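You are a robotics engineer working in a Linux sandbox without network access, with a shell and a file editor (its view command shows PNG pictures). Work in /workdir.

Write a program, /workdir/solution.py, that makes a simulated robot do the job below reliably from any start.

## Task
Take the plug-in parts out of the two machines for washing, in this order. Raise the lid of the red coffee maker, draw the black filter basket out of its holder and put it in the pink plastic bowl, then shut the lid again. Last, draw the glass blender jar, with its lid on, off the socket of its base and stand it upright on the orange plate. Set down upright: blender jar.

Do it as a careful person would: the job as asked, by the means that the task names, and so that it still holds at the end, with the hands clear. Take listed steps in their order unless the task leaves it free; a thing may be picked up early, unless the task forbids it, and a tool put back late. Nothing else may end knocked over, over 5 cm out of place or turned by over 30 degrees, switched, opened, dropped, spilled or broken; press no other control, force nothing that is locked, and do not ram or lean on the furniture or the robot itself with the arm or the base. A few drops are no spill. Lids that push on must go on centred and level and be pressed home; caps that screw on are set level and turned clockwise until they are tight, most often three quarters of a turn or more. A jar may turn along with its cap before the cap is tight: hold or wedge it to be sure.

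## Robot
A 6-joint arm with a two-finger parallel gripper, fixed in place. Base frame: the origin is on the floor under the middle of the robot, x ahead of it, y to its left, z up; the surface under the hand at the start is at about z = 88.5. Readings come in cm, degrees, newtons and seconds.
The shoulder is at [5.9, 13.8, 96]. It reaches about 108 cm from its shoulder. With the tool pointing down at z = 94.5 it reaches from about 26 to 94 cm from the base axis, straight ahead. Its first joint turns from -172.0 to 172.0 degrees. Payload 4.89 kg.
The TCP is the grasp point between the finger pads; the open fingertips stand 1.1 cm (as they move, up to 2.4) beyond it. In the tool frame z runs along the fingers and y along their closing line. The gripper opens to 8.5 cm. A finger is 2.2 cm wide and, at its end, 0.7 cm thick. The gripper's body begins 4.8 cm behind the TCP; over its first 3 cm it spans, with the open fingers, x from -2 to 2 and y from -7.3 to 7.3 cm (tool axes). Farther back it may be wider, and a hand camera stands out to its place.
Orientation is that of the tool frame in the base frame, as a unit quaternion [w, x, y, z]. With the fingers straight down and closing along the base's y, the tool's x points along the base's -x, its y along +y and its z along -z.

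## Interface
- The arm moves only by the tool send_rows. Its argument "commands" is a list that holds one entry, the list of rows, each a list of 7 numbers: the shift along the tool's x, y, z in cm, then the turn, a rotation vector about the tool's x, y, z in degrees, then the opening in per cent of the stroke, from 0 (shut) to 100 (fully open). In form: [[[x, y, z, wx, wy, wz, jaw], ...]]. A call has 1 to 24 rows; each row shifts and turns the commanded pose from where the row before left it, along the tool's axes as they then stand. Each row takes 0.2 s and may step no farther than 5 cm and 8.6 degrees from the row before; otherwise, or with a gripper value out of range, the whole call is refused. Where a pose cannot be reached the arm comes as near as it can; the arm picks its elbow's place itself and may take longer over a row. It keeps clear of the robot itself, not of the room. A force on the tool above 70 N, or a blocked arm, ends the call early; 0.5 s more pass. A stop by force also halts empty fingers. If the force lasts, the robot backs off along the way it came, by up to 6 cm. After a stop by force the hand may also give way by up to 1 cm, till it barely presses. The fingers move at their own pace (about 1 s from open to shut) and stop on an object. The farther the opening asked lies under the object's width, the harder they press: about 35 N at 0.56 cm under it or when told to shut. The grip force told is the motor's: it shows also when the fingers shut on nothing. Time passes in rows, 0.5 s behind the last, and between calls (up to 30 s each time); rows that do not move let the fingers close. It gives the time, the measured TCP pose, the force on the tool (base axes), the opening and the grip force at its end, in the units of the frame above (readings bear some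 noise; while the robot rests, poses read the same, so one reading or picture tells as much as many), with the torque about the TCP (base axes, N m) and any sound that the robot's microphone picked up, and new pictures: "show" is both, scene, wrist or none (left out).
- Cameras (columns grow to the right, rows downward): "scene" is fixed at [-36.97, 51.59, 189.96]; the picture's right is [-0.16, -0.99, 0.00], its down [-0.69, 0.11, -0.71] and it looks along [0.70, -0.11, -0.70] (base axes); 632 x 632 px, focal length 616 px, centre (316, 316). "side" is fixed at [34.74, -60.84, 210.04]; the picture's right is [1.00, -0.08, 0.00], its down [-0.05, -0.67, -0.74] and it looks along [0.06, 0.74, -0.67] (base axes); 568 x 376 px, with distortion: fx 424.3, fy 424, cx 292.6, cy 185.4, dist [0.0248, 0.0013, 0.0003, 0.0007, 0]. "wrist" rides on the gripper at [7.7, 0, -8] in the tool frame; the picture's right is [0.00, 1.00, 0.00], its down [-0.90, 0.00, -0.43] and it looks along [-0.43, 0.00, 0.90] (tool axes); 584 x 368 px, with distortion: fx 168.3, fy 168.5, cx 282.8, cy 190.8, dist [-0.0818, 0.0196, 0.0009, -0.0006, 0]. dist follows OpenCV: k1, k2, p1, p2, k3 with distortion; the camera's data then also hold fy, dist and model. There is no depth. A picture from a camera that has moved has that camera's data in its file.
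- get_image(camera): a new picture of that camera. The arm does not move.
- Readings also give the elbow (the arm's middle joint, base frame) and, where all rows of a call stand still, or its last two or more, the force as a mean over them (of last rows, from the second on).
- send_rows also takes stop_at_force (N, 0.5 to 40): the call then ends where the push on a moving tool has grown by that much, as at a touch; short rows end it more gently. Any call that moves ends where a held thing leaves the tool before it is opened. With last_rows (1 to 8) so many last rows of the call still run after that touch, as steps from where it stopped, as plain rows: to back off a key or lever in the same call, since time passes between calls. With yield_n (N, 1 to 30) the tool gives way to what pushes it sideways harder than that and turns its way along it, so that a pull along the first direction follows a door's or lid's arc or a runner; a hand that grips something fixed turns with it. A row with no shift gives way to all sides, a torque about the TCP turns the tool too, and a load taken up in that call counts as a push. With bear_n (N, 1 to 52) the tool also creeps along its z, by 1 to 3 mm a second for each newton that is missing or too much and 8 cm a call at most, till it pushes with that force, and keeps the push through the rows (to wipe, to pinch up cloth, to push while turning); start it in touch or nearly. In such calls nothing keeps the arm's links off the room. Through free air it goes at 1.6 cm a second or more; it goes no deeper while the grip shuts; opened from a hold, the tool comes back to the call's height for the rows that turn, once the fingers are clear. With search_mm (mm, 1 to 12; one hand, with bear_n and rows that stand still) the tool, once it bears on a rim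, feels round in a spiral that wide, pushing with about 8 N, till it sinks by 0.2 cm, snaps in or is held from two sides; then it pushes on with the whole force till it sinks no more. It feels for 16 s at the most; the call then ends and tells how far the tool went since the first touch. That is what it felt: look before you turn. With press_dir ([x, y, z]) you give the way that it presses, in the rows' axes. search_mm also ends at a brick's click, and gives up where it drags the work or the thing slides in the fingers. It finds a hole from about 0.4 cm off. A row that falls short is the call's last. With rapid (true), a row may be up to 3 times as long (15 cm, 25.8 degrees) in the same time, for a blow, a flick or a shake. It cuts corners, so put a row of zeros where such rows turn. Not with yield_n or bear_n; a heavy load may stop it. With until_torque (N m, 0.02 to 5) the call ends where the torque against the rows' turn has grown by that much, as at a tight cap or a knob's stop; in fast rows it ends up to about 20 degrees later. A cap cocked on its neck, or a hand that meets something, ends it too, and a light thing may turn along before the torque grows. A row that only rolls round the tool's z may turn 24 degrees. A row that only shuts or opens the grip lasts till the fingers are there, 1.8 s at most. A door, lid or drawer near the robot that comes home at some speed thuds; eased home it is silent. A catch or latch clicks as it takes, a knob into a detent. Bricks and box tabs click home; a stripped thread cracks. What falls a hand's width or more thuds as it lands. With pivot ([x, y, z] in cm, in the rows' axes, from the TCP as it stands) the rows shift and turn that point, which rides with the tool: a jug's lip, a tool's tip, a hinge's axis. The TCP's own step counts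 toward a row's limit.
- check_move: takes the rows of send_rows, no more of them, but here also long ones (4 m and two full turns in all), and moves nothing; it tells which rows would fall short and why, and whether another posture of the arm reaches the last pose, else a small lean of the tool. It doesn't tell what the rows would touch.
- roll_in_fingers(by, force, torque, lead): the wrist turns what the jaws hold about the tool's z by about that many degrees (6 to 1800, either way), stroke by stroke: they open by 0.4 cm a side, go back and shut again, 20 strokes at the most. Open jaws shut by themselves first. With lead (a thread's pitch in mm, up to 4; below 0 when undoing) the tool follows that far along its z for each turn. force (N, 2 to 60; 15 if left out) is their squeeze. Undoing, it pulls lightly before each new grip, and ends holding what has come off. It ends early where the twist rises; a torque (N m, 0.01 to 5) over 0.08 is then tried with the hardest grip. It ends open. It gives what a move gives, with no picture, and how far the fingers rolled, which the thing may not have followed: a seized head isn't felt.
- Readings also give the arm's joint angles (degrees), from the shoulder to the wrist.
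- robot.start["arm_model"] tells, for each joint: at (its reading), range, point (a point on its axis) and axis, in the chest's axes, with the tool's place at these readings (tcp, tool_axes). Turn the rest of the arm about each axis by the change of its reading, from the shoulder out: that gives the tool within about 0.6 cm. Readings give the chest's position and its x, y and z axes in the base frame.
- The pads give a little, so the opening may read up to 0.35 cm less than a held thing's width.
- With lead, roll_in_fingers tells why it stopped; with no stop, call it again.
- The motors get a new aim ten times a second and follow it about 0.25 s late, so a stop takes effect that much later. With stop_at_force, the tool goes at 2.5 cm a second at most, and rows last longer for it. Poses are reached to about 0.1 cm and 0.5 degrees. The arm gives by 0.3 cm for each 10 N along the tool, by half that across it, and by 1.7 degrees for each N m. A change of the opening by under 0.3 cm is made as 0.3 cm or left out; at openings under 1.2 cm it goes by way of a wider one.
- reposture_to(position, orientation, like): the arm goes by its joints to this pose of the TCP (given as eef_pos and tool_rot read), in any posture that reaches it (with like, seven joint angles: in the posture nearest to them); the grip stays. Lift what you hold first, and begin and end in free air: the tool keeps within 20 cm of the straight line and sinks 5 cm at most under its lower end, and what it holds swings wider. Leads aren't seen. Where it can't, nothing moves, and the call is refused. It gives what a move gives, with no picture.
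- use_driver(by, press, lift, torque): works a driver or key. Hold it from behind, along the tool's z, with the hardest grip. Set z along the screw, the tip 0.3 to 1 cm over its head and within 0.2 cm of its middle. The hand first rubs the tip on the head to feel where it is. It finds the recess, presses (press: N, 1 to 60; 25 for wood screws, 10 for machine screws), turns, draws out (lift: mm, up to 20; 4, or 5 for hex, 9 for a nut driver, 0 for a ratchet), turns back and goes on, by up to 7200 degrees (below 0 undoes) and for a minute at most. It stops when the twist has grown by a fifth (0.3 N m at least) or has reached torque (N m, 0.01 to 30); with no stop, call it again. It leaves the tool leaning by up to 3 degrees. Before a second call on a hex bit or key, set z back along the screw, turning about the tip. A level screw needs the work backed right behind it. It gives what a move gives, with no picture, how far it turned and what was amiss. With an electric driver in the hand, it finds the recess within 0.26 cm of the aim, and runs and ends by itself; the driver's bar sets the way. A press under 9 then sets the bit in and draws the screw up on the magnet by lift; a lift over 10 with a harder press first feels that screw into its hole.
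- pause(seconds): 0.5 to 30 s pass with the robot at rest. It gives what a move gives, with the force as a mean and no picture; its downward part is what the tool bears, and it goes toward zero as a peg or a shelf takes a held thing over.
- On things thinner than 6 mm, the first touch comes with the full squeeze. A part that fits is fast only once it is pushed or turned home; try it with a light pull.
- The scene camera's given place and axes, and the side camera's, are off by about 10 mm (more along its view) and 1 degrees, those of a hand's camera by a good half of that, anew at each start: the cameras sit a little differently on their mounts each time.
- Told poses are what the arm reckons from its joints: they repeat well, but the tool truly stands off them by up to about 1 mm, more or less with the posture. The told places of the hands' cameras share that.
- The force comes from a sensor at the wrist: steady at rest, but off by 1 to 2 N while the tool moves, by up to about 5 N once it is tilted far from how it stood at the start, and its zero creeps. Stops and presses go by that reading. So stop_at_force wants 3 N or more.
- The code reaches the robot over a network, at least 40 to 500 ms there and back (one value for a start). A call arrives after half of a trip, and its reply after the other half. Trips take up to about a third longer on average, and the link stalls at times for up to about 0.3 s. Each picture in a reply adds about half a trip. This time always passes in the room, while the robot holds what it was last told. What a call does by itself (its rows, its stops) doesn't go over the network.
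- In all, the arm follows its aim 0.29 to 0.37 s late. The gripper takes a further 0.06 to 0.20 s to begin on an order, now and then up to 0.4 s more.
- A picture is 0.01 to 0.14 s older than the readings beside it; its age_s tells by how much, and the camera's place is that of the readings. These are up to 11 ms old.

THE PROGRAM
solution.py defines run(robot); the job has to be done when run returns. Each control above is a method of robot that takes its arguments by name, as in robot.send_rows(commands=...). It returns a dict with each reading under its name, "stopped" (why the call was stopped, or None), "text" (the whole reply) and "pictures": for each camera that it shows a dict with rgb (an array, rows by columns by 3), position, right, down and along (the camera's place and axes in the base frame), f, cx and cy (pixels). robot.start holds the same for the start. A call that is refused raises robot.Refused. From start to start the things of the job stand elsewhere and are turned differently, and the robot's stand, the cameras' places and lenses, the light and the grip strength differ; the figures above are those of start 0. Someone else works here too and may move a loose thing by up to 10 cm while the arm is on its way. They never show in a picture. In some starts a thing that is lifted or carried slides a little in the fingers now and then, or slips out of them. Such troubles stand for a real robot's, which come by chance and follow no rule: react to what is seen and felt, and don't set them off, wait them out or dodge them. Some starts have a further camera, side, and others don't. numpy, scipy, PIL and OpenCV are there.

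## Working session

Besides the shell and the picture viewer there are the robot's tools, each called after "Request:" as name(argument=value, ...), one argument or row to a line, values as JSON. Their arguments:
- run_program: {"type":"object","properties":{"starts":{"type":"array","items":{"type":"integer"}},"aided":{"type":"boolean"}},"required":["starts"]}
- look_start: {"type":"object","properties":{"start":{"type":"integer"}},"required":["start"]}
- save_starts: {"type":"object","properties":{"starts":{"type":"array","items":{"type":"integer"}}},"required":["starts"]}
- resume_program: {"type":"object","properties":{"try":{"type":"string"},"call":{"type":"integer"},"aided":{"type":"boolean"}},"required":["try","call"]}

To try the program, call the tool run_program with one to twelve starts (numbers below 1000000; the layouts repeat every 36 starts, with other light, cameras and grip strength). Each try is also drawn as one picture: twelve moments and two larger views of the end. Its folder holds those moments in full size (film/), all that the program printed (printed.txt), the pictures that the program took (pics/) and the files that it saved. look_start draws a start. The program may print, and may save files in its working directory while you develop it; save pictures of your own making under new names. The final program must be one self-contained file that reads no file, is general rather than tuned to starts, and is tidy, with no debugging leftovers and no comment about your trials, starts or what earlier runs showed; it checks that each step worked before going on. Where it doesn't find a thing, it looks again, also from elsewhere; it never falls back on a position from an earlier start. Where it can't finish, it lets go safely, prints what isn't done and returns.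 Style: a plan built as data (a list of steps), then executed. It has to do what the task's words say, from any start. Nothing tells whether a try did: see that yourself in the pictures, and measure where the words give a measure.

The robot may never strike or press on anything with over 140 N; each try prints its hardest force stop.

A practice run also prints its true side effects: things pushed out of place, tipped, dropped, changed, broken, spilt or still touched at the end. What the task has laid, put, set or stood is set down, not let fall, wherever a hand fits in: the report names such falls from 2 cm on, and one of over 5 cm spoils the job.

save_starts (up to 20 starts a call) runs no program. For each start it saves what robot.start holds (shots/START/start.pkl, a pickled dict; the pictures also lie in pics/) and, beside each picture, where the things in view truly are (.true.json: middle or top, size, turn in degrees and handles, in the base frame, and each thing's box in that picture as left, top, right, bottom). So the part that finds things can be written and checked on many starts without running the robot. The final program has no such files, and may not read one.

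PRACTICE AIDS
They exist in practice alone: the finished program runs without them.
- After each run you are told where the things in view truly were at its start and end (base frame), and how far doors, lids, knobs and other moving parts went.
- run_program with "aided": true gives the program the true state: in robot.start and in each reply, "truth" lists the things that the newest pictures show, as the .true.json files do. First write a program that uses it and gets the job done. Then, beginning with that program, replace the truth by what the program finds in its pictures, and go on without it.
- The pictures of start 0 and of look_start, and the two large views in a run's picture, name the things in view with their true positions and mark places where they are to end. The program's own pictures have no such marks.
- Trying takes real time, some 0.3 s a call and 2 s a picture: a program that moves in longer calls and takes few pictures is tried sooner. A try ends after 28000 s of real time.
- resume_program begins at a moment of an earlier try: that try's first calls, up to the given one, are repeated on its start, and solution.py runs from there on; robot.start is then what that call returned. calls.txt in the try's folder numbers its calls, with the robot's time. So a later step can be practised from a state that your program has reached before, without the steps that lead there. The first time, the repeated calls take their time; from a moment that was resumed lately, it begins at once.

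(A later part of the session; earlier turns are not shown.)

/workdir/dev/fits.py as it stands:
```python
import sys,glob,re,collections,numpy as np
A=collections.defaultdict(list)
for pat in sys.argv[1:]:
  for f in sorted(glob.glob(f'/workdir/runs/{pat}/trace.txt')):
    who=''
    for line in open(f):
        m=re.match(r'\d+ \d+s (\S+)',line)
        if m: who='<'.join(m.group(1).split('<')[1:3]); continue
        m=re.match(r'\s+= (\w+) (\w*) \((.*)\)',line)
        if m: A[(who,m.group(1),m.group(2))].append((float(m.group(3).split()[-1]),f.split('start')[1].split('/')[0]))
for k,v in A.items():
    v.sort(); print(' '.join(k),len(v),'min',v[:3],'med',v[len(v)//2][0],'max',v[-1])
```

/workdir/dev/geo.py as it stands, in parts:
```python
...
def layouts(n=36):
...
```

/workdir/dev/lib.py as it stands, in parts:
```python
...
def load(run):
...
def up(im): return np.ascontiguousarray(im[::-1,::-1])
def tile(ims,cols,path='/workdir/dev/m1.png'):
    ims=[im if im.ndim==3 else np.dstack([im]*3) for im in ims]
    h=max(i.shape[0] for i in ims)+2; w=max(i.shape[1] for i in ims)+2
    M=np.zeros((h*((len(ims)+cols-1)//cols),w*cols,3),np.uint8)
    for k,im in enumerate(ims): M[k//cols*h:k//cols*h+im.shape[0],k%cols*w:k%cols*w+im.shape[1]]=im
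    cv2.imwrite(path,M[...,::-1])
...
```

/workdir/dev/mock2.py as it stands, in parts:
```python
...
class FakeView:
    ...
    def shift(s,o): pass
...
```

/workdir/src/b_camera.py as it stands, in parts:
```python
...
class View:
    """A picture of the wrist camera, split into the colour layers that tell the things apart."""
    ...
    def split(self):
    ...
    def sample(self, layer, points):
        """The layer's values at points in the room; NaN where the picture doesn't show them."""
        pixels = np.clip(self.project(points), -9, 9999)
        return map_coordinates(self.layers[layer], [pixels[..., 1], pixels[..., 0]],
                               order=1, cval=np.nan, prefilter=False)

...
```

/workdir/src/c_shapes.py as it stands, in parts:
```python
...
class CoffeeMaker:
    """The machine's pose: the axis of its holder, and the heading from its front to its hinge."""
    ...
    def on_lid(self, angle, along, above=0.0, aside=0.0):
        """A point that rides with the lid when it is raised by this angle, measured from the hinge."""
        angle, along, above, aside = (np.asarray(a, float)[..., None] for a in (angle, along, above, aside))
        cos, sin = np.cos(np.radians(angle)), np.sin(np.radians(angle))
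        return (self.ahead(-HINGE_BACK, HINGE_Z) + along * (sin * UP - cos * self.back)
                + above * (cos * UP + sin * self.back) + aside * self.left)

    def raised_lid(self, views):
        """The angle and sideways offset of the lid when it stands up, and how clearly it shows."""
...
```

Request:
run_program(
  starts=[52,53,54,55,56,57,58,59,60,61,62,63],
  aided=false,
)

```text
start 52: the program ran to its end; ended at 259 s after 120 calls; force stops 0; side effects: none; picture: runs/025_start52/film.png
truly, at the start (base frame, cm): coffee maker lid middle [85.6, -13.2, 120.2], turned to 8.8 degrees (shut 0.0, open 82.0); filter basket middle [82.5, -13.5, 113.0], turned -84.0 degrees; plastic bowl middle [55.6, -17.0, 91.8], turned 36.0 degrees; blender jar middle [88.4, 37.3, 113.8], turned 108.0 degrees; plastic plate middle [38.9, 25.0, 89.5], turned 5.0 degrees; crockery cupboard middle door middle [53.1, -3.7, 178.5], turned to 70.0 degrees (shut 0.0, open 100.0)
truly, at the end (base frame, cm): coffee maker lid middle [85.4, -13.1, 118.7], turned to -0.0 degrees (shut 0.0, open 82.0); filter basket middle [55.4, -17.1, 94.1], turned -83.0 degrees; plastic bowl middle [55.6, -17.0, 91.8], turned 36.0 degrees; blender jar middle [39.1, 26.7, 101.0], turned 92.0 degrees; plastic plate middle [38.9, 25.0, 89.5], turned 5.0 degrees; blender lid middle [39.2, 24.8, 113.6], turned -88.0 degrees; blender rotor middle [39.2, 24.8, 92.7], turned to -0.0 degrees (shut 0.0, open 360.0); moka pot top middle [88.2, 10.2, 102.9], turned -30.0 degrees; coffee carafe middle [80.6, -10.8, 99.6], turned 122.0 degrees; coffee maker switch middle [73.6, -12.1, 90.3], slid to -0.0 (shut 0.0, open 0.3); blender dial middle [81.8, 33.2, 94.9],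 turned to 0.0 degrees (shut 0.0, open 120.0); moka pot middle [86.5, 11.2, 92.5], turned -30.0 degrees
truly, parts that move: coffee maker lid turns from 0 (shut) to 82 (open) degrees: 8.8 at the start, -0 to 78.6 on the way, -0 at the end; crockery cupboard middle door turns from 0 (shut) to 100 (open) degrees: 70 at the start, 70 to 70 on the way, 70 at the end; microwave power dial turns from 0 (shut) to 140 (open) degrees: 0 at the start, 0 to 0 on the way, 0 at the end; microwave time dial turns from 0 (shut) to 240 (open) degrees: -0 at the start, -0 to -0 on the way, -0 at the end; coffee maker switch slides from 0 (shut) to 3 (open) mm: -0 at the start, -0 to -0 on the way, -0 at the end; squeezer arm turns from 0 (shut) to 130 (open) degrees: 0 at the start, 0 to 0 on the way, 0 at the end; sandwich maker lid turns from 0 (shut) to 100 (open) degrees: -0 at the start, -0 to -0 on the way, -0 at the end; microwave door turns from 0 (shut) to 95 (open) degrees: 0 at the start, 0 to 0 on the way, 0 at the end
Done: find the machines, the bowl and the plate
Done: measure the coffee maker
Done: raise the coffee maker's lid
put the filter basket in the bowl: what was held has left the fingers
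Done: put the filter basket in the bowl
Done: shut the coffee maker's lid
Done: stand the blender jar on the plate

start 53: the program ran to its end; ended at 280 s after 109 calls; force stops 0; side effects: none; picture: runs/025_start53/film.png
truly, at the start (base frame, cm): coffee maker lid middle [85.6, -13.2, 120.2], turned to 8.8 degrees (shut 0.0, open 82.0); filter basket middle [82.5, -13.5, 113.0], turned -84.0 degrees; plastic bowl middle [56.0, -28.7, 91.8], turned -44.0 degrees; blender jar middle [88.4, 37.3, 113.8], turned 108.0 degrees; plastic plate middle [48.5, 7.7, 89.5], turned -65.0 degrees
truly, at the end (base frame, cm): coffee maker lid middle [85.5, -13.2, 118.7], turned to -0.0 degrees (shut 0.0, open 82.0); filter basket middle [56.1, -28.6, 94.1], turned -82.0 degrees; plastic bowl middle [56.0, -28.7, 91.8], turned -44.0 degrees; blender jar middle [49.5, 9.4, 101.0], turned 69.0 degrees; plastic plate middle [48.5, 7.7, 89.5], turned -65.0 degrees; blender lid middle [48.8, 7.7, 113.6], turned -111.0 degrees; blender rotor middle [48.8, 7.7, 92.7], turned to 0.0 degrees (shut 0.0, open 360.0); coffee carafe middle [80.7, -10.8, 99.6], turned 121.0 degrees; coffee maker switch middle [73.7, -12.1, 90.3], slid to -0.0 (shut 0.0, open 0.3); coffee maker middle [84.6, -13.3, 103.3], turned -84.0 degrees; moka pot top middle [88.2, 10.2, 102.9], turned -30.0 degrees
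truly, parts that move: coffee maker lid turns from 0 (shut) to 82 (open) degrees: 8.8 at the start, -0 to 79.4 on the way, -0 at the end; microwave power dial turns from 0 (shut) to 140 (open) degrees: 0 at the start, 0 to 0 on the way, 0 at the end; blender dial turns from 0 (shut) to 120 (open) degrees: 0 at the start, 0 to 0 on the way, 0 at the end; coffee maker switch slides from 0 (shut) to 3 (open) mm: -0 at the start, -0 to -0 on the way, -0 at the end; squeezer arm turns from 0 (shut) to 130 (open) degrees: 0 at the start, 0 to 0 on the way, 0 at the end; sandwich maker lid turns from 0 (shut) to 100 (open) degrees: -0 at the start, -0 to -0 on the way, -0 at the end; sandwich maker switch slides from 0 (shut) to 3 (open) mm: -0 at the start, -0 to -0 on the way, -0 at the end; blender rotor turns from 0 (shut) to 360 (open) degrees: 0 at the start, 0 to 0 on the way, 0 at the end
Done: find the machines, the bowl and the plate
Done: measure the coffee maker
Done: raise the coffee maker's lid
Done: put the filter basket in the bowl
Done: shut the coffee maker's lid
Done: stand the blender jar on the plate

start 54: the program ran to its end; ended at 228 s after 107 calls; force stops 0; side effects: none; picture: runs/025_start54/film.png
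truly, at the start (base frame, cm): coffee maker lid middle [90.6, -18.2, 120.2], turned to 8.8 degrees (shut 0.0, open 82.0); filter basket middle [87.5, -18.5, 113.0], turned -84.0 degrees; plastic bowl middle [62.7, -16.2, 91.8], turned 12.0 degrees; blender jar middle [93.4, 32.3, 113.8], turned 108.0 degrees; plastic plate middle [52.4, 10.2, 89.5], turned 143.0 degrees
truly, at the end (base frame, cm): coffee maker lid middle [90.4, -18.2, 118.7], turned to -0.0 degrees (shut 0.0, open 82.0); filter basket middle [62.7, -16.2, 94.1], turned -83.0 degrees; plastic bowl middle [62.7, -16.2, 91.8], turned 12.0 degrees; blender jar middle [53.3, 11.8, 101.0], turned 80.0 degrees; plastic plate middle [52.4, 10.2, 89.5], turned 143.0 degrees; blender lid middle [53.0, 10.0, 113.6], turned -100.0 degrees; blender rotor middle [53.0, 10.0, 92.7], turned to 0.0 degrees (shut 0.0, open 360.0); coffee carafe middle [85.6, -15.9, 99.6], turned 122.0 degrees; coffee maker switch middle [78.6, -17.2, 90.3], slid to -0.0 (shut 0.0, open 0.3); moka pot top middle [93.2, 5.2, 102.9], turned -30.0 degrees
truly, parts that move: coffee maker lid turns from 0 (shut) to 82 (open) degrees: 8.8 at the start, -0 to 78.9 on the way, -0 at the end; microwave power dial turns from 0 (shut) to 140 (open) degrees: 0 at the start, 0 to 0 on the way, 0 at the end; microwave time dial turns from 0 (shut) to 240 (open) degrees: -0 at the start, -0 to -0 on the way, -0 at the end; coffee maker switch slides from 0 (shut) to 3 (open) mm: -0 at the start, -0 to -0 on the way, -0 at the end; squeezer arm turns from 0 (shut) to 130 (open) degrees: 0 at the start, 0 to 0 on the way, 0 at the end; sandwich maker lid turns from 0 (shut) to 100 (open) degrees: -0 at the start, -0 to -0 on the way, -0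 at the end; blender dial turns from 0 (shut) to 120 (open) degrees: 0 at the start, 0 to 0 on the way, 0 at the end; blender rotor turns from 0 (shut) to 360 (open) degrees: 0 at the start, 0 to 0 on the way, 0 at the end
Done: find the machines, the bowl and the plate
Done: measure the coffee maker
Done: raise the coffee maker's lid
Done: put the filter basket in the bowl
Done: shut the coffee maker's lid
Done: stand the blender jar on the plate

start 55: the program ran to its end; ended at 239 s after 109 calls; force stops 0; side effects: none; picture: runs/025_start55/film.png
truly, at the start (base frame, cm): coffee maker lid middle [90.6, -23.2, 120.2], turned to 8.8 degrees (shut 0.0, open 82.0); filter basket middle [87.5, -23.5, 113.0], turned -84.0 degrees; plastic bowl middle [57.9, -27.5, 91.8], turned -34.0 degrees; blender jar middle [93.4, 27.3, 113.8], turned 108.0 degrees; plastic plate middle [59.0, 17.8, 89.5], turned -130.0 degrees
truly, at the end (base frame, cm): coffee maker lid middle [90.3, -23.2, 118.7], turned to -0.0 degrees (shut 0.0, open 82.0); filter basket middle [58.0, -27.5, 94.1], turned -83.0 degrees; plastic bowl middle [57.9, -27.5, 91.8], turned -34.0 degrees; blender jar middle [58.0, 19.6, 101.0], turned 105.0 degrees; plastic plate middle [59.0, 17.8, 89.5], turned -130.0 degrees; blender lid middle [58.5, 17.9, 113.6], turned -75.0 degrees; blender rotor middle [58.5, 17.9, 92.7], turned to 0.0 degrees (shut 0.0, open 360.0); coffee carafe middle [85.6, -20.8, 99.6], turned 122.0 degrees; moka pot top middle [93.2, 0.2, 102.9], turned -30.0 degrees; coffee maker switch middle [78.6, -22.2, 90.3], slid to -0.0 (shut 0.0, open 0.3); moka pot middle [91.5, 1.2, 92.5], turned -30.0 degrees
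truly, parts that move: coffee maker lid turns from 0 (shut) to 82 (open) degrees: 8.8 at the start, -0 to 79.6 on the way, -0 at the end; microwave power dial turns from 0 (shut) to 140 (open) degrees: 0 at the start, 0 to 0 on the way, 0 at the end; microwave time dial turns from 0 (shut) to 240 (open) degrees: -0 at the start, -0 to -0 on the way, -0 at the end; microwave door turns from 0 (shut) to 95 (open) degrees: 0 at the start, 0 to 0 on the way, 0 at the end; coffee maker switch slides from 0 (shut) to 3 (open) mm: -0 at the start, -0 to -0 on the way, -0 at the end; squeezer arm turns from 0 (shut) to 130 (open) degrees: 0 at the start, 0 to 0 on the way, 0 at the end; sandwich maker lid turns from 0 (shut) to 100 (open) degrees: -0 at the start, -0 to -0 on the way, -0 at the end; blender rotor turns from 0 (shut) to 360 (open) degrees: 0 at the start, 0 to 0 on the way, 0 at the end
Done: find the machines, the bowl and the plate
Done: measure the coffee maker
Done: raise the coffee maker's lid
Done: put the filter basket in the bowl
Done: shut the coffee maker's lid
Done: stand the blender jar on the plate

start 56: the program ran to its end; ended at 235 s after 107 calls; force stops 0; side effects: none; picture: runs/025_start56/film.png
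truly, at the start (base frame, cm): coffee maker lid middle [47.7, -66.3, 120.2], turned to 8.8 degrees (shut 0.0, open 82.0); filter basket middle [45.2, -64.3, 113.0], turned -129.0 degrees; plastic bowl middle [19.0, -50.0, 91.8], turned -114.0 degrees; blender jar middle [85.3, -32.6, 113.8], turned 63.0 degrees; plastic plate middle [56.1, -19.3, 89.5], turned 153.0 degrees; microwave door middle [86.9, 8.3, 102.5], turned to 0.0 degrees (shut 0.0, open 95.0)
truly, at the end (base frame, cm): coffee maker lid middle [47.6, -66.1, 118.7], turned to -0.0 degrees (shut 0.0, open 82.0); filter basket middle [19.0, -50.1, 94.1], turned 151.0 degrees; plastic bowl middle [19.0, -50.0, 91.8], turned -114.0 degrees; blender jar middle [57.2, -17.8, 101.0], turned 56.0 degrees; plastic plate middle [56.1, -19.3, 89.5], turned 153.0 degrees; blender lid middle [56.2, -19.3, 113.6], turned -124.0 degrees; moka pot top middle [66.1, -51.6, 102.9], turned -75.0 degrees; blender rotor middle [56.2, -19.3, 92.7], turned to 0.0 degrees (shut 0.0, open 360.0); coffee carafe middle [45.9, -61.1, 99.6], turned 77.0 degrees; coffee maker switch middle [40.0, -57.1, 90.3], slid to -0.0 (shut 0.0, open 0.3); moka pot middle [65.5, -49.7, 92.5], turned -75.0 degrees; strainer middle [71.8, -61.8, 119.7], turned -135.0 degrees; coffee maker middle [46.9, -65.6, 103.3], turned -128.0 degrees; blender dial middle [77.8, -30.9, 94.9], turned to 0.0 degrees (shut 0.0, open 120.0); strainer middle [82.5, -51.2, 119.1], turned -135.0 degrees
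truly, parts that move: coffee maker lid turns from 0 (shut) to 82 (open) degrees: 8.8 at the start, -0 to 78.7 on the way, -0 at the end; microwave door turns from 0 (shut) to 95 (open) degrees: 0 at the start, 0 to 0 on the way, 0 at the end; microwave power dial turns from 0 (shut) to 140 (open) degrees: 0 at the start, 0 to 0 on the way, 0 at the end; microwave time dial turns from 0 (shut) to 240 (open) degrees: -0 at the start, -0 to -0 on the way, -0 at the end; blender dial turns from 0 (shut) to 120 (open) degrees: 0 at the start, 0 to 0 on the way, 0 at the end; blender rotor turns from 0 (shut) to 360 (open) degrees: 0 at the start, 0 to 0 on the way, 0 at the end; oven knob turns from 0 (shut) to 190 (open) degrees: 0 at the start, 0 to 0 on the way, 0 at the end; coffee maker switch slides from 0 (shut) to 3 (open) mm: -0 at the start, -0 to -0 on the way, -0 at the end
Done: find the machines, the bowl and the plate
Done: measure the coffee maker
Done: raise the coffee maker's lid
Done: put the filter basket in the bowl
Done: shut the coffee maker's lid
Done: stand the blender jar on the plate

start 57: the program ran to its end; ended at 239 s after 109 calls; force stops 0; side effects: none; picture: runs/025_start57/film.png
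truly, at the start (base frame, cm): coffee maker lid middle [85.6, -18.2, 120.2], turned to 8.8 degrees (shut 0.0, open 82.0); filter basket middle [82.5, -18.5, 113.0], turned -84.0 degrees; plastic bowl middle [40.7, -39.5, 91.8], turned 30.0 degrees; blender jar middle [88.4, 32.3, 113.8], turned 108.0 degrees; plastic plate middle [53.9, 6.7, 89.5], turned -65.0 degrees; crockery cupboard middle door middle [53.1, -8.7, 178.5], turned to 70.0 degrees (shut 0.0, open 100.0)
truly, at the end (base frame, cm): coffee maker lid middle [85.4, -18.1, 118.7], turned to -0.0 degrees (shut 0.0, open 82.0); filter basket middle [40.5, -39.5, 94.1], turned -83.0 degrees; plastic bowl middle [40.7, -39.5, 91.8], turned 30.0 degrees; blender jar middle [54.3, 8.4, 101.0], turned 69.0 degrees; plastic plate middle [53.9, 6.7, 89.5], turned -65.0 degrees; blender lid middle [53.6, 6.6, 113.6], turned -111.0 degrees; blender rotor middle [53.7, 6.7, 92.7], turned to -0.0 degrees (shut 0.0, open 360.0); coffee carafe middle [80.6, -15.8, 99.6], turned 122.0 degrees; coffee maker switch middle [73.6, -17.1, 90.3], slid to -0.0 (shut 0.0, open 0.3); coffee maker middle [84.5, -18.2, 103.3], turned -83.0 degrees; moka pot top middle [88.2, 5.2, 102.9], turned -30.0 degrees
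truly, parts that move: coffee maker lid turns from 0 (shut) to 82 (open) degrees: 8.8 at the start, -0 to 78.8 on the way, -0 at the end; crockery cupboard middle door turns from 0 (shut) to 100 (open) degrees: 70 at the start, 70 to 70 on the way, 70 at the end; microwave power dial turns from 0 (shut) to 140 (open) degrees: 0 at the start, 0 to 0 on the way, 0 at the end; microwave time dial turns from 0 (shut) to 240 (open) degrees: -0 at the start, -0 to -0 on the way, -0 at the end; microwave door turns from 0 (shut) to 95 (open) degrees: 0 at the start, 0 to 0 on the way, 0 at the end; blender dial turns from 0 (shut) to 120 (open) degrees: 0 at the start, 0 to 0 on the way, 0 at the end; coffee maker switch slides from 0 (shut) to 3 (open) mm: -0 at the start, -0 to -0 on the way, -0 at the end; squeezer arm turns from 0 (shut) to 130 (open) degrees: 0 at the start, 0 to 0 on the way, 0 at the end
Done: find the machines, the bowl and the plate
Done: measure the coffee maker
Done: raise the coffee maker's lid
Done: put the filter basket in the bowl
Done: shut the coffee maker's lid
Done: stand the blender jar on the plate

start 58: the program ran to its end; ended at 259 s after 109 calls; force stops 0; side effects: none; picture: runs/025_start58/film.png
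truly, at the start (base frame, cm): coffee maker lid middle [85.6, -18.2, 120.2], turned to 8.8 degrees (shut 0.0, open 82.0); filter basket middle [82.5, -18.5, 113.0], turned -84.0 degrees; plastic bowl middle [42.2, -4.0, 91.8], turned -56.0 degrees; blender jar middle [88.4, 32.3, 113.8], turned 108.0 degrees; plastic plate middle [45.1, 21.8, 89.5], turned -92.0 degrees
truly, at the end (base frame, cm): coffee maker lid middle [85.4, -18.2, 118.7], turned to -0.0 degrees (shut 0.0, open 82.0); filter basket middle [42.2, -3.9, 94.1], turned -43.0 degrees; plastic bowl middle [42.2, -4.0, 91.8], turned -56.0 degrees; blender jar middle [45.5, 23.3, 101.0], turned 90.0 degrees; plastic plate middle [45.1, 21.8, 89.5], turned -92.0 degrees; blender lid middle [45.5, 21.5, 113.6], turned -90.0 degrees; blender rotor middle [45.5, 21.5, 92.7], turned to 0.0 degrees (shut 0.0, open 360.0); moka pot top middle [88.2, 5.2, 102.9], turned -30.0 degrees; coffee carafe middle [80.7, -15.8, 99.6], turned 122.0 degrees; coffee maker switch middle [73.7, -17.1, 90.3], slid to -0.0 (shut 0.0, open 0.3); moka pot middle [86.5, 6.2, 92.5], turned -30.0 degrees; blender dial middle [81.8, 28.2, 94.9], turned to 0.0 degrees (shut 0.0, open 120.0)
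truly, parts that move: coffee maker lid turns from 0 (shut) to 82 (open) degrees: 8.8 at the start, -0 to 79.4 on the way, -0 at the end; microwave power dial turns from 0 (shut) to 140 (open) degrees: 0 at the start, 0 to 0 on the way, 0 at the end; blender dial turns from 0 (shut) to 120 (open) degrees: 0 at the start, 0 to 0 on the way, 0 at the end; microwave time dial turns from 0 (shut) to 240 (open) degrees: -0 at the start, -0 to -0 on the way, -0 at the end; blender rotor turns from 0 (shut) to 360 (open) degrees: 0 at the start, 0 to 0 on the way, 0 at the end; microwave door turns from 0 (shut) to 95 (open) degrees: 0 at the start, 0 to 0 on the way, 0 at the end; coffee maker switch slides from 0 (shut) to 3 (open) mm: -0 at the start, -0 to -0 on the way, -0 at the end; squeezer arm turns from 0 (shut) to 130 (open) degrees: 0 at the start, 0 to 0 on the way, 0 at the end
Done: find the machines, the bowl and the plate
Done: measure the coffee maker
Done: raise the coffee maker's lid
Done: put the filter basket in the bowl
Done: shut the coffee maker's lid
Done: stand the blender jar on the plate

start 59: the program ran to its end; ended at 246 s after 109 calls; force stops 0; side effects: none; picture: runs/025_start59/film.png
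truly, at the start (base frame, cm): coffee maker lid middle [85.6, -18.2, 120.2], turned to 8.8 degrees (shut 0.0, open 82.0); filter basket middle [82.5, -18.5, 113.0], turned -84.0 degrees; plastic bowl middle [58.4, -22.1, 91.8], turned -8.0 degrees; blender jar middle [88.4, 32.3, 113.8], turned 108.0 degrees; plastic plate middle [42.8, 19.5, 89.5], turned -116.0 degrees; crockery cupboard middle door middle [53.1, -8.7, 178.5], turned to 70.0 degrees (shut 0.0, open 100.0)
truly, at the end (base frame, cm): coffee maker lid middle [85.5, -18.1, 118.7], turned to -0.0 degrees (shut 0.0, open 82.0); filter basket middle [58.5, -22.1, 94.1], turned -84.0 degrees; plastic bowl middle [58.4, -22.1, 91.8], turned -7.0 degrees; blender jar middle [43.0, 21.2, 101.0], turned 88.0 degrees; plastic plate middle [42.8, 19.5, 89.5], turned -116.0 degrees; blender lid middle [42.9, 19.4, 113.6], turned -92.0 degrees; blender rotor middle [42.9, 19.4, 92.7], turned to 0.0 degrees (shut 0.0, open 360.0); moka pot top middle [88.2, 5.2, 102.9], turned -30.0 degrees; coffee carafe middle [80.8, -15.8, 99.6], turned 121.0 degrees; coffee maker switch middle [73.7, -17.1, 90.3], slid to -0.0 (shut 0.0, open 0.3); moka pot middle [86.5, 6.2, 92.5], turned -30.0 degrees; blender dial middle [81.8, 28.2, 94.9], turned to 0.0 degrees (shut 0.0, open 120.0)
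truly, parts that move: coffee maker lid turns from 0 (shut) to 82 (open) degrees: 8.8 at the start, -0 to 78.8 on the way, -0 at the end; crockery cupboard middle door turns from 0 (shut) to 100 (open) degrees: 70 at the start, 70 to 70 on the way, 70 at the end; coffee maker switch slides from 0 (shut) to 3 (open) mm: -0 at the start, -0 to -0 on the way, -0 at the end; microwave power dial turns from 0 (shut) to 140 (open) degrees: 0 at the start, 0 to 0 on the way, 0 at the end; microwave time dial turns from 0 (shut) to 240 (open) degrees: -0 at the start, -0 to -0 on the way, -0 at the end; microwave door turns from 0 (shut) to 95 (open) degrees: 0 at the start, 0 to 0 on the way, 0 at the end; blender dial turns from 0 (shut) to 120 (open) degrees: 0 at the start, 0 to 0 on the way, 0 at the end; squeezer arm turns from 0 (shut) to 130 (open) degrees: 0 at the start, 0 to 0 on the way, 0 at the end
Done: find the machines, the bowl and the plate
Done: measure the coffee maker
Done: raise the coffee maker's lid
Done: put the filter basket in the bowl
Done: shut the coffee maker's lid
Done: stand the blender jar on the plate

start 60: the program ran to its end; ended at 270 s after 109 calls; force stops 0; side effects: none; picture: runs/025_start60/film.png
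truly, at the start (base frame, cm): coffee maker lid middle [85.6, -13.2, 120.2], turned to 8.8 degrees (shut 0.0, open 82.0); filter basket middle [82.5, -13.5, 113.0], turned -84.0 degrees; plastic bowl middle [48.1, -24.8, 91.8], turned -163.0 degrees; blender jar middle [88.4, 37.3, 113.8], turned 108.0 degrees; plastic plate middle [58.3, 30.3, 89.5], turned -39.0 degrees
truly, at the end (base frame, cm): coffee maker lid middle [85.3, -13.2, 118.7], turned to -0.0 degrees (shut 0.0, open 82.0); filter basket middle [48.0, -24.9, 94.1], turned -83.0 degrees; plastic bowl middle [48.1, -24.8, 91.8], turned -163.0 degrees; blender jar middle [58.0, 32.0, 101.0], turned 115.0 degrees; plastic plate middle [58.3, 30.3, 89.5], turned -39.0 degrees; blender lid middle [58.8, 30.3, 113.6], turned -65.0 degrees; blender rotor middle [58.8, 30.3, 92.7], turned to 0.0 degrees (shut 0.0, open 360.0); moka pot top middle [88.2, 10.2, 102.9], turned -30.0 degrees; coffee carafe middle [80.6, -10.8, 99.6], turned 122.0 degrees; coffee maker switch middle [73.6, -12.2, 90.3], slid to -0.0 (shut 0.0, open 0.3); moka pot middle [86.5, 11.2, 92.5], turned -30.0 degrees; strainer middle [99.5, 7.1, 119.7], turned -90.0 degrees; blender dial middle [81.8, 33.2, 94.9], turned to 0.0 degrees (shut 0.0, open 120.0); coffee maker middle [84.5, -13.3, 103.3], turned -83.0 degrees; strainer middle [99.6, 22.1, 119.1], turned -90.0 degrees
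truly, parts that move: coffee maker lid turns from 0 (shut) to 82 (open) degrees: 8.8 at the start, -0 to 79 on the way, -0 at the end; microwave power dial turns from 0 (shut) to 140 (open) degrees: 0 at the start, 0 to 0 on the way, 0 at the end; blender dial turns from 0 (shut) to 120 (open) degrees: 0 at the start, 0 to 0 on the way, 0 at the end; coffee maker switch slides from 0 (shut) to 3 (open) mm: -0 at the start, -0 to -0 on the way, -0 at the end; squeezer arm turns from 0 (shut) to 130 (open) degrees: 0 at the start, 0 to 0 on the way, 0 at the end; cutlery chest upper drawer slides from 0 (shut) to 380 (open) mm: 0 at the start, 0 to 0 on the way, 0 at the end; sandwich maker lid turns from 0 (shut) to 100 (open) degrees: -0 at the start, -0 to -0 on the way, -0 at the end; sandwich maker switch slides from 0 (shut) to 3 (open) mm: -0 at the start, -0 to -0 on the way, -0 at the end
Done: find the machines, the bowl and the plate
Done: measure the coffee maker
Done: raise the coffee maker's lid
Done: put the filter basket in the bowl
Done: shut the coffee maker's lid
Done: stand the blender jar on the plate

start 61: the program ran to its end; ended at 243 s after 109 calls; force stops 0; side effects: none; picture: runs/025_start61/film.png
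truly, at the start (base frame, cm): coffee maker lid middle [85.6, -23.2, 120.2], turned to 8.8 degrees (shut 0.0, open 82.0); filter basket middle [82.5, -23.5, 113.0], turned -84.0 degrees; plastic bowl middle [37.4, -7.8, 91.8], turned 161.0 degrees; blender jar middle [88.4, 27.3, 113.8], turned 108.0 degrees; plastic plate middle [56.0, 22.4, 89.5], turned 73.0 degrees; blender lid middle [89.0, 25.5, 126.4], turned -72.0 degrees; microwave power dial middle [72.5, 40.1, 106.3], turned to 0.0 degrees (shut 0.0, open 140.0); moka pot top middle [88.2, 0.2, 102.9], turned -30.0 degrees
truly, at the end (base frame, cm): coffee maker lid middle [85.5, -23.2, 118.7], turned to -0.0 degrees (shut 0.0, open 82.0); filter basket middle [37.4, -7.8, 94.1], turned -44.0 degrees; plastic bowl middle [37.4, -7.8, 91.8], turned 161.0 degrees; blender jar middle [55.8, 24.0, 101.0], turned 107.0 degrees; plastic plate middle [56.0, 22.4, 89.5], turned 73.0 degrees; blender lid middle [56.4, 22.1, 113.6], turned -73.0 degrees; blender rotor middle [56.4, 22.2, 92.7], turned to 0.0 degrees (shut 0.0, open 360.0); moka pot top middle [88.2, 0.2, 102.9], turned -30.0 degrees; coffee carafe middle [80.8, -20.8, 99.6], turned 121.0 degrees; blender dial middle [81.8, 23.2, 94.9], turned to 0.0 degrees (shut 0.0, open 120.0); moka pot middle [86.5, 1.2, 92.5], turned -30.0 degrees; coffee maker switch middle [73.7, -22.1, 90.3], slid to -0.0 (shut 0.0, open 0.3); microwave power dial middle [72.5, 40.1, 106.3], turned to 0.0 degrees (shut 0.0, open 140.0); strainer middle [99.5, -2.9, 119.7], turned -90.0 degrees; strainer middle [99.6, 12.1, 119.1], turned -90.0 degrees
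truly, parts that move: coffee maker lid turns from 0 (shut) to 82 (open) degrees: 8.8 at the start, -0 to 79.9 on the way, -0 at the end; microwave power dial turns from 0 (shut) to 140 (open) degrees: 0 at the start, 0 to 0 on the way, 0 at the end; blender dial turns from 0 (shut) to 120 (open) degrees: 0 at the start, 0 to 0 on the way, 0 at the end; microwave time dial turns from 0 (shut) to 240 (open) degrees: -0 at the start, -0 to -0 on the way, -0 at the end; blender rotor turns from 0 (shut) to 360 (open) degrees: 0 at the start, 0 to 0 on the way, 0 at the end; microwave door turns from 0 (shut) to 95 (open) degrees: 0 at the start, 0 to 0 on the way, 0 at the end; corner cupboard right door turns from 0 (shut) to 100 (open) degrees: 0 at the start, 0 to 0 on the way, 0 at the end; coffee maker switch slides from 0 (shut) to 3 (open) mm: -0 at the start, -0 to -0 on the way, -0 at the end
Done: find the machines, the bowl and the plate
Done: measure the coffee maker
Done: raise the coffee maker's lid
Done: put the filter basket in the bowl
Done: shut the coffee maker's lid
Done: stand the blender jar on the plate

start 62: the program ran to its end; ended at 232 s after 111 calls; force stops 0; side effects: none; picture: runs/025_start62/film.png
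truly, at the start (base frame, cm): coffee maker lid middle [90.6, -13.2, 120.2], turned to 8.8 degrees (shut 0.0, open 82.0); filter basket middle [87.5, -13.5, 113.0], turned -84.0 degrees; plastic bowl middle [56.1, -22.8, 91.8], turned 106.0 degrees; blender jar middle [93.4, 37.3, 113.8], turned 108.0 degrees; plastic plate middle [57.4, 14.4, 89.5], turned 171.0 degrees; crockery cupboard middle door middle [58.1, -3.7, 178.5], turned to 70.0 degrees (shut 0.0, open 100.0)
truly, at the end (base frame, cm): coffee maker lid middle [90.5, -13.2, 118.7], turned to -0.0 degrees (shut 0.0, open 82.0); filter basket middle [56.0, -22.8, 94.1], turned -83.0 degrees; plastic bowl middle [56.1, -22.8, 91.8], turned 106.0 degrees; blender jar middle [57.3, 16.4, 101.0], turned 92.0 degrees; plastic plate middle [57.4, 14.4, 89.5], turned 171.0 degrees; blender lid middle [57.3, 14.6, 113.6], turned -88.0 degrees; blender rotor middle [57.3, 14.6, 92.7], turned to 0.0 degrees (shut 0.0, open 360.0); coffee carafe middle [85.8, -10.8, 99.6], turned 121.0 degrees; coffee maker switch middle [78.8, -12.0, 90.3], slid to -0.0 (shut 0.0, open 0.3); coffee maker middle [89.7, -13.3, 103.3], turned -84.0 degrees; moka pot top middle [93.2, 10.2, 102.9], turned -30.0 degrees
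truly, parts that move: coffee maker lid turns from 0 (shut) to 82 (open) degrees: 8.8 at the start, -0 to 78.7 on the way, -0 at the end; crockery cupboard middle door turns from 0 (shut) to 100 (open) degrees: 70 at the start, 70 to 70 on the way, 70 at the end; microwave power dial turns from 0 (shut) to 140 (open) degrees: 0 at the start, 0 to 0 on the way, 0 at the end; coffee maker switch slides from 0 (shut) to 3 (open) mm: -0 at the start, -0 to -0 on the way, -0 at the end; squeezer arm turns from 0 (shut) to 130 (open) degrees: 0 at the start, 0 to 0 on the way, 0 at the end; sandwich maker lid turns from 0 (shut) to 100 (open) degrees: -0 at the start, -0 to -0 on the way, -0 at the end; cutlery chest upper drawer slides from 0 (shut) to 380 (open) mm: 0 at the start, 0 to 0 on the way, 0 at the end; sandwich maker switch slides from 0 (shut) to 3 (open) mm: -0 at the start, -0 to -0 on the way, -0 at the end
Done: find the machines, the bowl and the plate
Done: measure the coffee maker
Done: raise the coffee maker's lid
Done: put the filter basket in the bowl
Done: shut the coffee maker's lid
Done: stand the blender jar on the plate

start 63: the program ran to its end; ended at 257 s after 109 calls; force stops 0; side effects: none; picture: runs/025_start63/film.png
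truly, at the start (base frame, cm): coffee maker lid middle [85.6, -18.2, 120.2], turned to 8.8 degrees (shut 0.0, open 82.0); filter basket middle [82.5, -18.5, 113.0], turned -84.0 degrees; plastic bowl middle [59.0, -16.5, 91.8], turned 107.0 degrees; blender jar middle [88.4, 32.3, 113.8], turned 108.0 degrees; plastic plate middle [50.8, 23.5, 89.5], turned -39.0 degrees
truly, at the end (base frame, cm): coffee maker lid middle [85.4, -18.1, 118.7], turned to -0.0 degrees (shut 0.0, open 82.0); filter basket middle [59.1, -16.5, 94.1], turned -84.0 degrees; plastic bowl middle [59.0, -16.5, 91.8], turned 106.0 degrees; blender jar middle [50.7, 25.2, 101.0], turned 97.0 degrees; plastic plate middle [50.8, 23.5, 89.5], turned -39.0 degrees; blender lid middle [50.9, 23.3, 113.6], turned -83.0 degrees; blender rotor middle [50.9, 23.4, 92.7], turned to 0.0 degrees (shut 0.0, open 360.0); moka pot top middle [88.2, 5.2, 102.9], turned -30.0 degrees; coffee carafe middle [80.6, -15.8, 99.6], turned 122.0 degrees; coffee maker switch middle [73.6, -17.1, 90.3], slid to -0.0 (shut 0.0, open 0.3); moka pot middle [86.5, 6.2, 92.5], turned -30.0 degrees; blender dial middle [81.8, 28.2, 94.9], turned to 0.0 degrees (shut 0.0, open 120.0); strainer middle [99.5, 2.1, 119.7], turned -90.0 degrees
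truly, parts that move: coffee maker lid turns from 0 (shut) to 82 (open) degrees: 8.8 at the start, -0 to 79.6 on the way, -0 at the end; microwave power dial turns from 0 (shut) to 140 (open) degrees: 0 at the start, 0 to 0 on the way, 0 at the end; microwave time dial turns from 0 (shut) to 240 (open) degrees: -0 at the start, -0 to -0 on the way, -0 at the end; microwave door turns from 0 (shut) to 95 (open) degrees: 0 at the start, 0 to 0 on the way, 0 at the end; microwave stop button slides from 0 (shut) to 3 (open) mm: -0 at the start, -0 to -0 on the way, -0 at the end; microwave start button slides from 0 (shut) to 3 (open) mm: -0 at the start, -0 to -0 on the way, -0 at the end; coffee maker switch slides from 0 (shut) to 3 (open) mm: -0 at the start, -0 to -0 on the way, -0 at the end; blender dial turns from 0 (shut) to 120 (open) degrees: 0 at the start, 0 to 0 on the way, 0 at the end
Done: find the machines, the bowl and the plate
Done: measure the coffee maker
Done: raise the coffee maker's lid
Done: put the filter basket in the bowl
Done: shut the coffee maker's lid
Done: stand the blender jar on the plate
```

```bash
cd /workdir; cmp <(cat src/[a-z]_*.py dev/harness.py) solution.py && echo same; python dev/fits.py '025*'; echo; grep -H -E 'heard' runs/025*/trace.txt | sed -E 's/runs.025_(start[0-9]+).trace.txt:([0-9]+) [0-9]+s ([a-z_<]+).*heard/\1 \2 \3 heard/'; grep -E 'feel5' runs/025_start5[2-6]/trace.txt | grep shut_lid | cut -c1-200; grep -E 'draw_basket' runs/025_start52/trace.txt | cut -c1-170
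```

```text
same
survey locate holder_shape 12 min [(0.64, '56'), (0.83, '52'), (0.83, '57')] med 0.88 max (0.91, '63')
survey locate blender_shape 12 min [(0.9, '57'), (0.91, '55'), (0.92, '58')] med 0.93 max (0.96, '61')
survey locate bowl_shape 12 min [(0.64, '56'), (0.85, '59'), (0.91, '61')] med 0.99 max (1.0, '63')
survey locate plate_shape 12 min [(0.86, '59'), (0.91, '57'), (0.91, '58')] med 0.97 max (1.0, '61')
look_round<measure_coffee_maker locate holder_shape 48 min [(0.67, '59'), (0.8, '61'), (0.82, '55')] med 0.88 max (0.93, '61')
look_round<measure_coffee_maker logo_side  12 min [(0.73, '62'), (0.85, '54'), (0.87, '58')] med 0.9 max (0.95, '61')
measure_coffee_maker locate holder_shape 12 min [(0.9, '56'), (0.91, '52'), (0.91, '54')] med 0.91 max (0.93, '58')
measure_coffee_maker logo_side  12 min [(0.74, '62'), (0.87, '59'), (0.89, '54')] med 0.91 max (0.97, '61')
see_lid<lid_is_up lid  12 min [(0.45, '55'), (0.46, '62'), (0.47, '59')] med 0.51 max (0.56, '52')
see_bail<move_basket bail_lie  13 min [(0.61, '55'), (0.66, '56'), (0.69, '62')] med 0.75 max (0.84, '53')
find<lower_basket locate bowl_shape 24 min [(0.6, '59'), (0.64, '61'), (0.72, '63')] med 0.81 max (1.0, '60')
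basket_is_in_bowl locate filled_bowl_shape 12 min [(0.65, '55'), (0.68, '59'), (0.72, '53')] med 0.78 max (0.95, '61')
see_lid<shut_lid lid  24 min [(0.44, '55'), (0.46, '62'), (0.47, '57')] med 0.78 max (0.97, '54')
see_lid<lid_is_shut lid  12 min [(0.11, '62'), (0.12, '55'), (0.15, '56')] med 0.17 max (0.26, '60')
find<move_jar locate plate_shape 12 min [(0.87, '59'), (0.95, '58'), (0.96, '55')] med 0.98 max (1.0, '61')
look_round<move_jar locate blender_shape 48 min [(0.89, '56'), (0.89, '60'), (0.9, '56')] med 0.93 max (0.98, '61')
look_round<move_jar handle_side  12 min [(0.8, '53'), (0.83, '57'), (0.83, '58')] med 0.89 max (0.93, '55')
plate_is_under_jar<lower_jar locate plate_shape 24 min [(0.47, '59'), (0.56, '63'), (0.72, '52')] med 0.85 max (0.99, '56')
jar_is_on_plate locate standing_jar_shape 12 min [(0.63, '58'), (0.66, '57'), (0.74, '60')] med 0.84 max (0.97, '55')
jar_is_on_plate locate plate_shape 12 min [(0.7, '52'), (0.71, '59'), (0.77, '63')] med 0.81 max (0.83, '61')

runs/025_start52/trace.txt:75 165s move<shut_lid p[72.63 -14.66 120.56] F[-0.4 0.1 4.2] M[0.07 0.42 -0.15] w0.00 q[-37 11 112 198 52 -10] feel5 stopped in row 20: the force on the tool changed by as m
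runs/025_start53/trace.txt:64 169s move<shut_lid p[72.83 -14.69 120.51] F[2.0 2.0 1.7] M[-0.02 0.11 -0.37] w0.00 q[-36 12 112 198 54 -9] feel5 stopped in row 20: the force on the tool changed by as mu
runs/025_start54/trace.txt:64 145s move<shut_lid p[77.53 -19.7 120.52] F[5.1 -1.1 1.5] M[0.01 0.18 0.13] w0.00 q[-38 20 102 196 50 -10] feel5 stopped in row 20: the force on the tool changed by as muc
runs/025_start55/trace.txt:64 148s move<shut_lid p[77.71 -24.81 120.57] F[1.7 4.6 -1.4] M[-0.12 -0.14 -0.66] w0.00 q[-42 22 98 193 46 -12] feel5 stopped in row 20: the force on the tool changed by as 
runs/025_start56/trace.txt:64 150s move<shut_lid p[37.32 -58.17 120.49] F[0.2 -0.1 -0.6] M[-0.22 -0.17 -0.04] w0.00 q[-89 10 115 197 44 -12] feel5 stopped in row 19: the force on the tool changed by a
32 69s move<draw_basket<move_basket p[79.6 -13.99 121.74] F[-0.1 -0.1 1.3] M[0.04 0.1 -0.02] w2.56 q[-26 19 68 113 74 59]   
33 71s move<draw_basket<move_basket p[81.74 -13.74 118.26] F[-0.9 0.1 1.7] M[0.0 0.01 -0.04] w2.56 q[-25 22 68 116 74 60] feel6  
34 72s grip<draw_basket<move_basket p[81.74 -13.75 118.27] F[-0.9 -0.03 1.95] M[0.0 0.01 -0.05] w0.56 q[-25 22 68 116 74 60]   
35 74s move<draw_basket<move_basket p[81.58 -13.77 122.33] F[-1.2 -0.2 0.9] M[0.06 -0.07 -0.05] w0.00 q[-25 22 63 111 74 59] feel10 stopped in row 4: the held thing left 
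43 90s move<draw_basket<move_basket p[79.65 -13.98 121.69] F[-1.6 -0.5 1.1] M[0.1 -0.11 0.0] w2.56 q[-26 19 68 113 74 59]   
44 92s move<draw_basket<move_basket p[81.6 -13.71 118.32] F[-0.9 0.0 1.4] M[0.01 -0.01 -0.04] w2.56 q[-25 22 69 117 74 60] feel6  
45 93s grip<draw_basket<move_basket p[81.6 -13.72 118.31] F[-1.19 -0.2 1.55] M[0.02 -0.02 -0.04] w0.56 q[-25 22 69 116 74 60]   
46 99s move<draw_basket<move_basket p[78.93 -14.11 129.86] F[-1.4 0.1 0.9] M[0.05 0.08 -0.11] w0.56 q[-31 12 78 135 62 64] feel10  
47 101s move<draw_basket<move_basket p[64.48 -15.87 129.72] F[-1.2 0.1 1.4] M[0.04 0.15 -0.1] w0.56 q[-42 -7 97 130 53 53]   
```

```bash
cd /workdir/dev; cat > /tmp/q4.py <<'EOF'
from lib import *
from geo import layouts
import re,collections
Ls=layouts(); R=collections.defaultdict(list); ims=[]
for d in sorted(glob.glob('../runs/02[345]_*')):
    l=Ls[int(d.split('start')[1])%36]; m=CoffeeMaker(l['O'],l['yaw']+6)
    off=[x for x in open(d+'/trace.txt') if 'mount_offset' in x][1]; off=np.array(re.search(r'\[(.*)\]',off).group(1).split(),float)
    k=0
    for e in pickle.load(open(d+'/log.pkl','rb')):
        if 'see_lid' not in e['where']: continue
        v=View(e['r']['pictures']['wrist']); v.shift(off); a,o,f=m.raised_lid([v])
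        kind='shut' if 'is_shut' in e['where'] else ('up' if a>60 else 'half')
        P=m.on_lid(a,np.arange(12.,19.1,1)[:,None],0,np.arange(-3,3.1,1)[None]+o).reshape(-1,3)
        D=v.sample('dark',P); ring=m.on_lid(a,np.arange(12.,19.1,1)[:,None],0,np.array([-10.,10])[None]+o).reshape(-1,3)
        R[kind].append((f,a,np.nanmean(v.sample('red',P)),np.nanmedian(D)-np.nanmedian(v.sample('dark',ring))))
        if d.endswith('60'): ims.append(up((255*(v.rgb/255.)**.7).astype(np.uint8)))
for k,r in R.items(): r=np.array(r); print(k,len(r),'fit,angle,red,darker: min',r.min(0),'max',r.max(0))
tile(ims[1:],3)
EOF
./py /tmp/q4.py
```

```text
up 52 fit,angle,red,darker: min [ 0.4 77.4  0.   0.7] max [ 0.6 83.4  0.2  1. ]
half 26 fit,angle,red,darker: min [ 0.9 39.   0.9  2. ] max [ 1.  43.7  1.   2.4]
shut 26 fit,angle,red,darker: min [ 0.1 29.   0.  -0.3] max [ 0.2 43.   0.   0. ]
```

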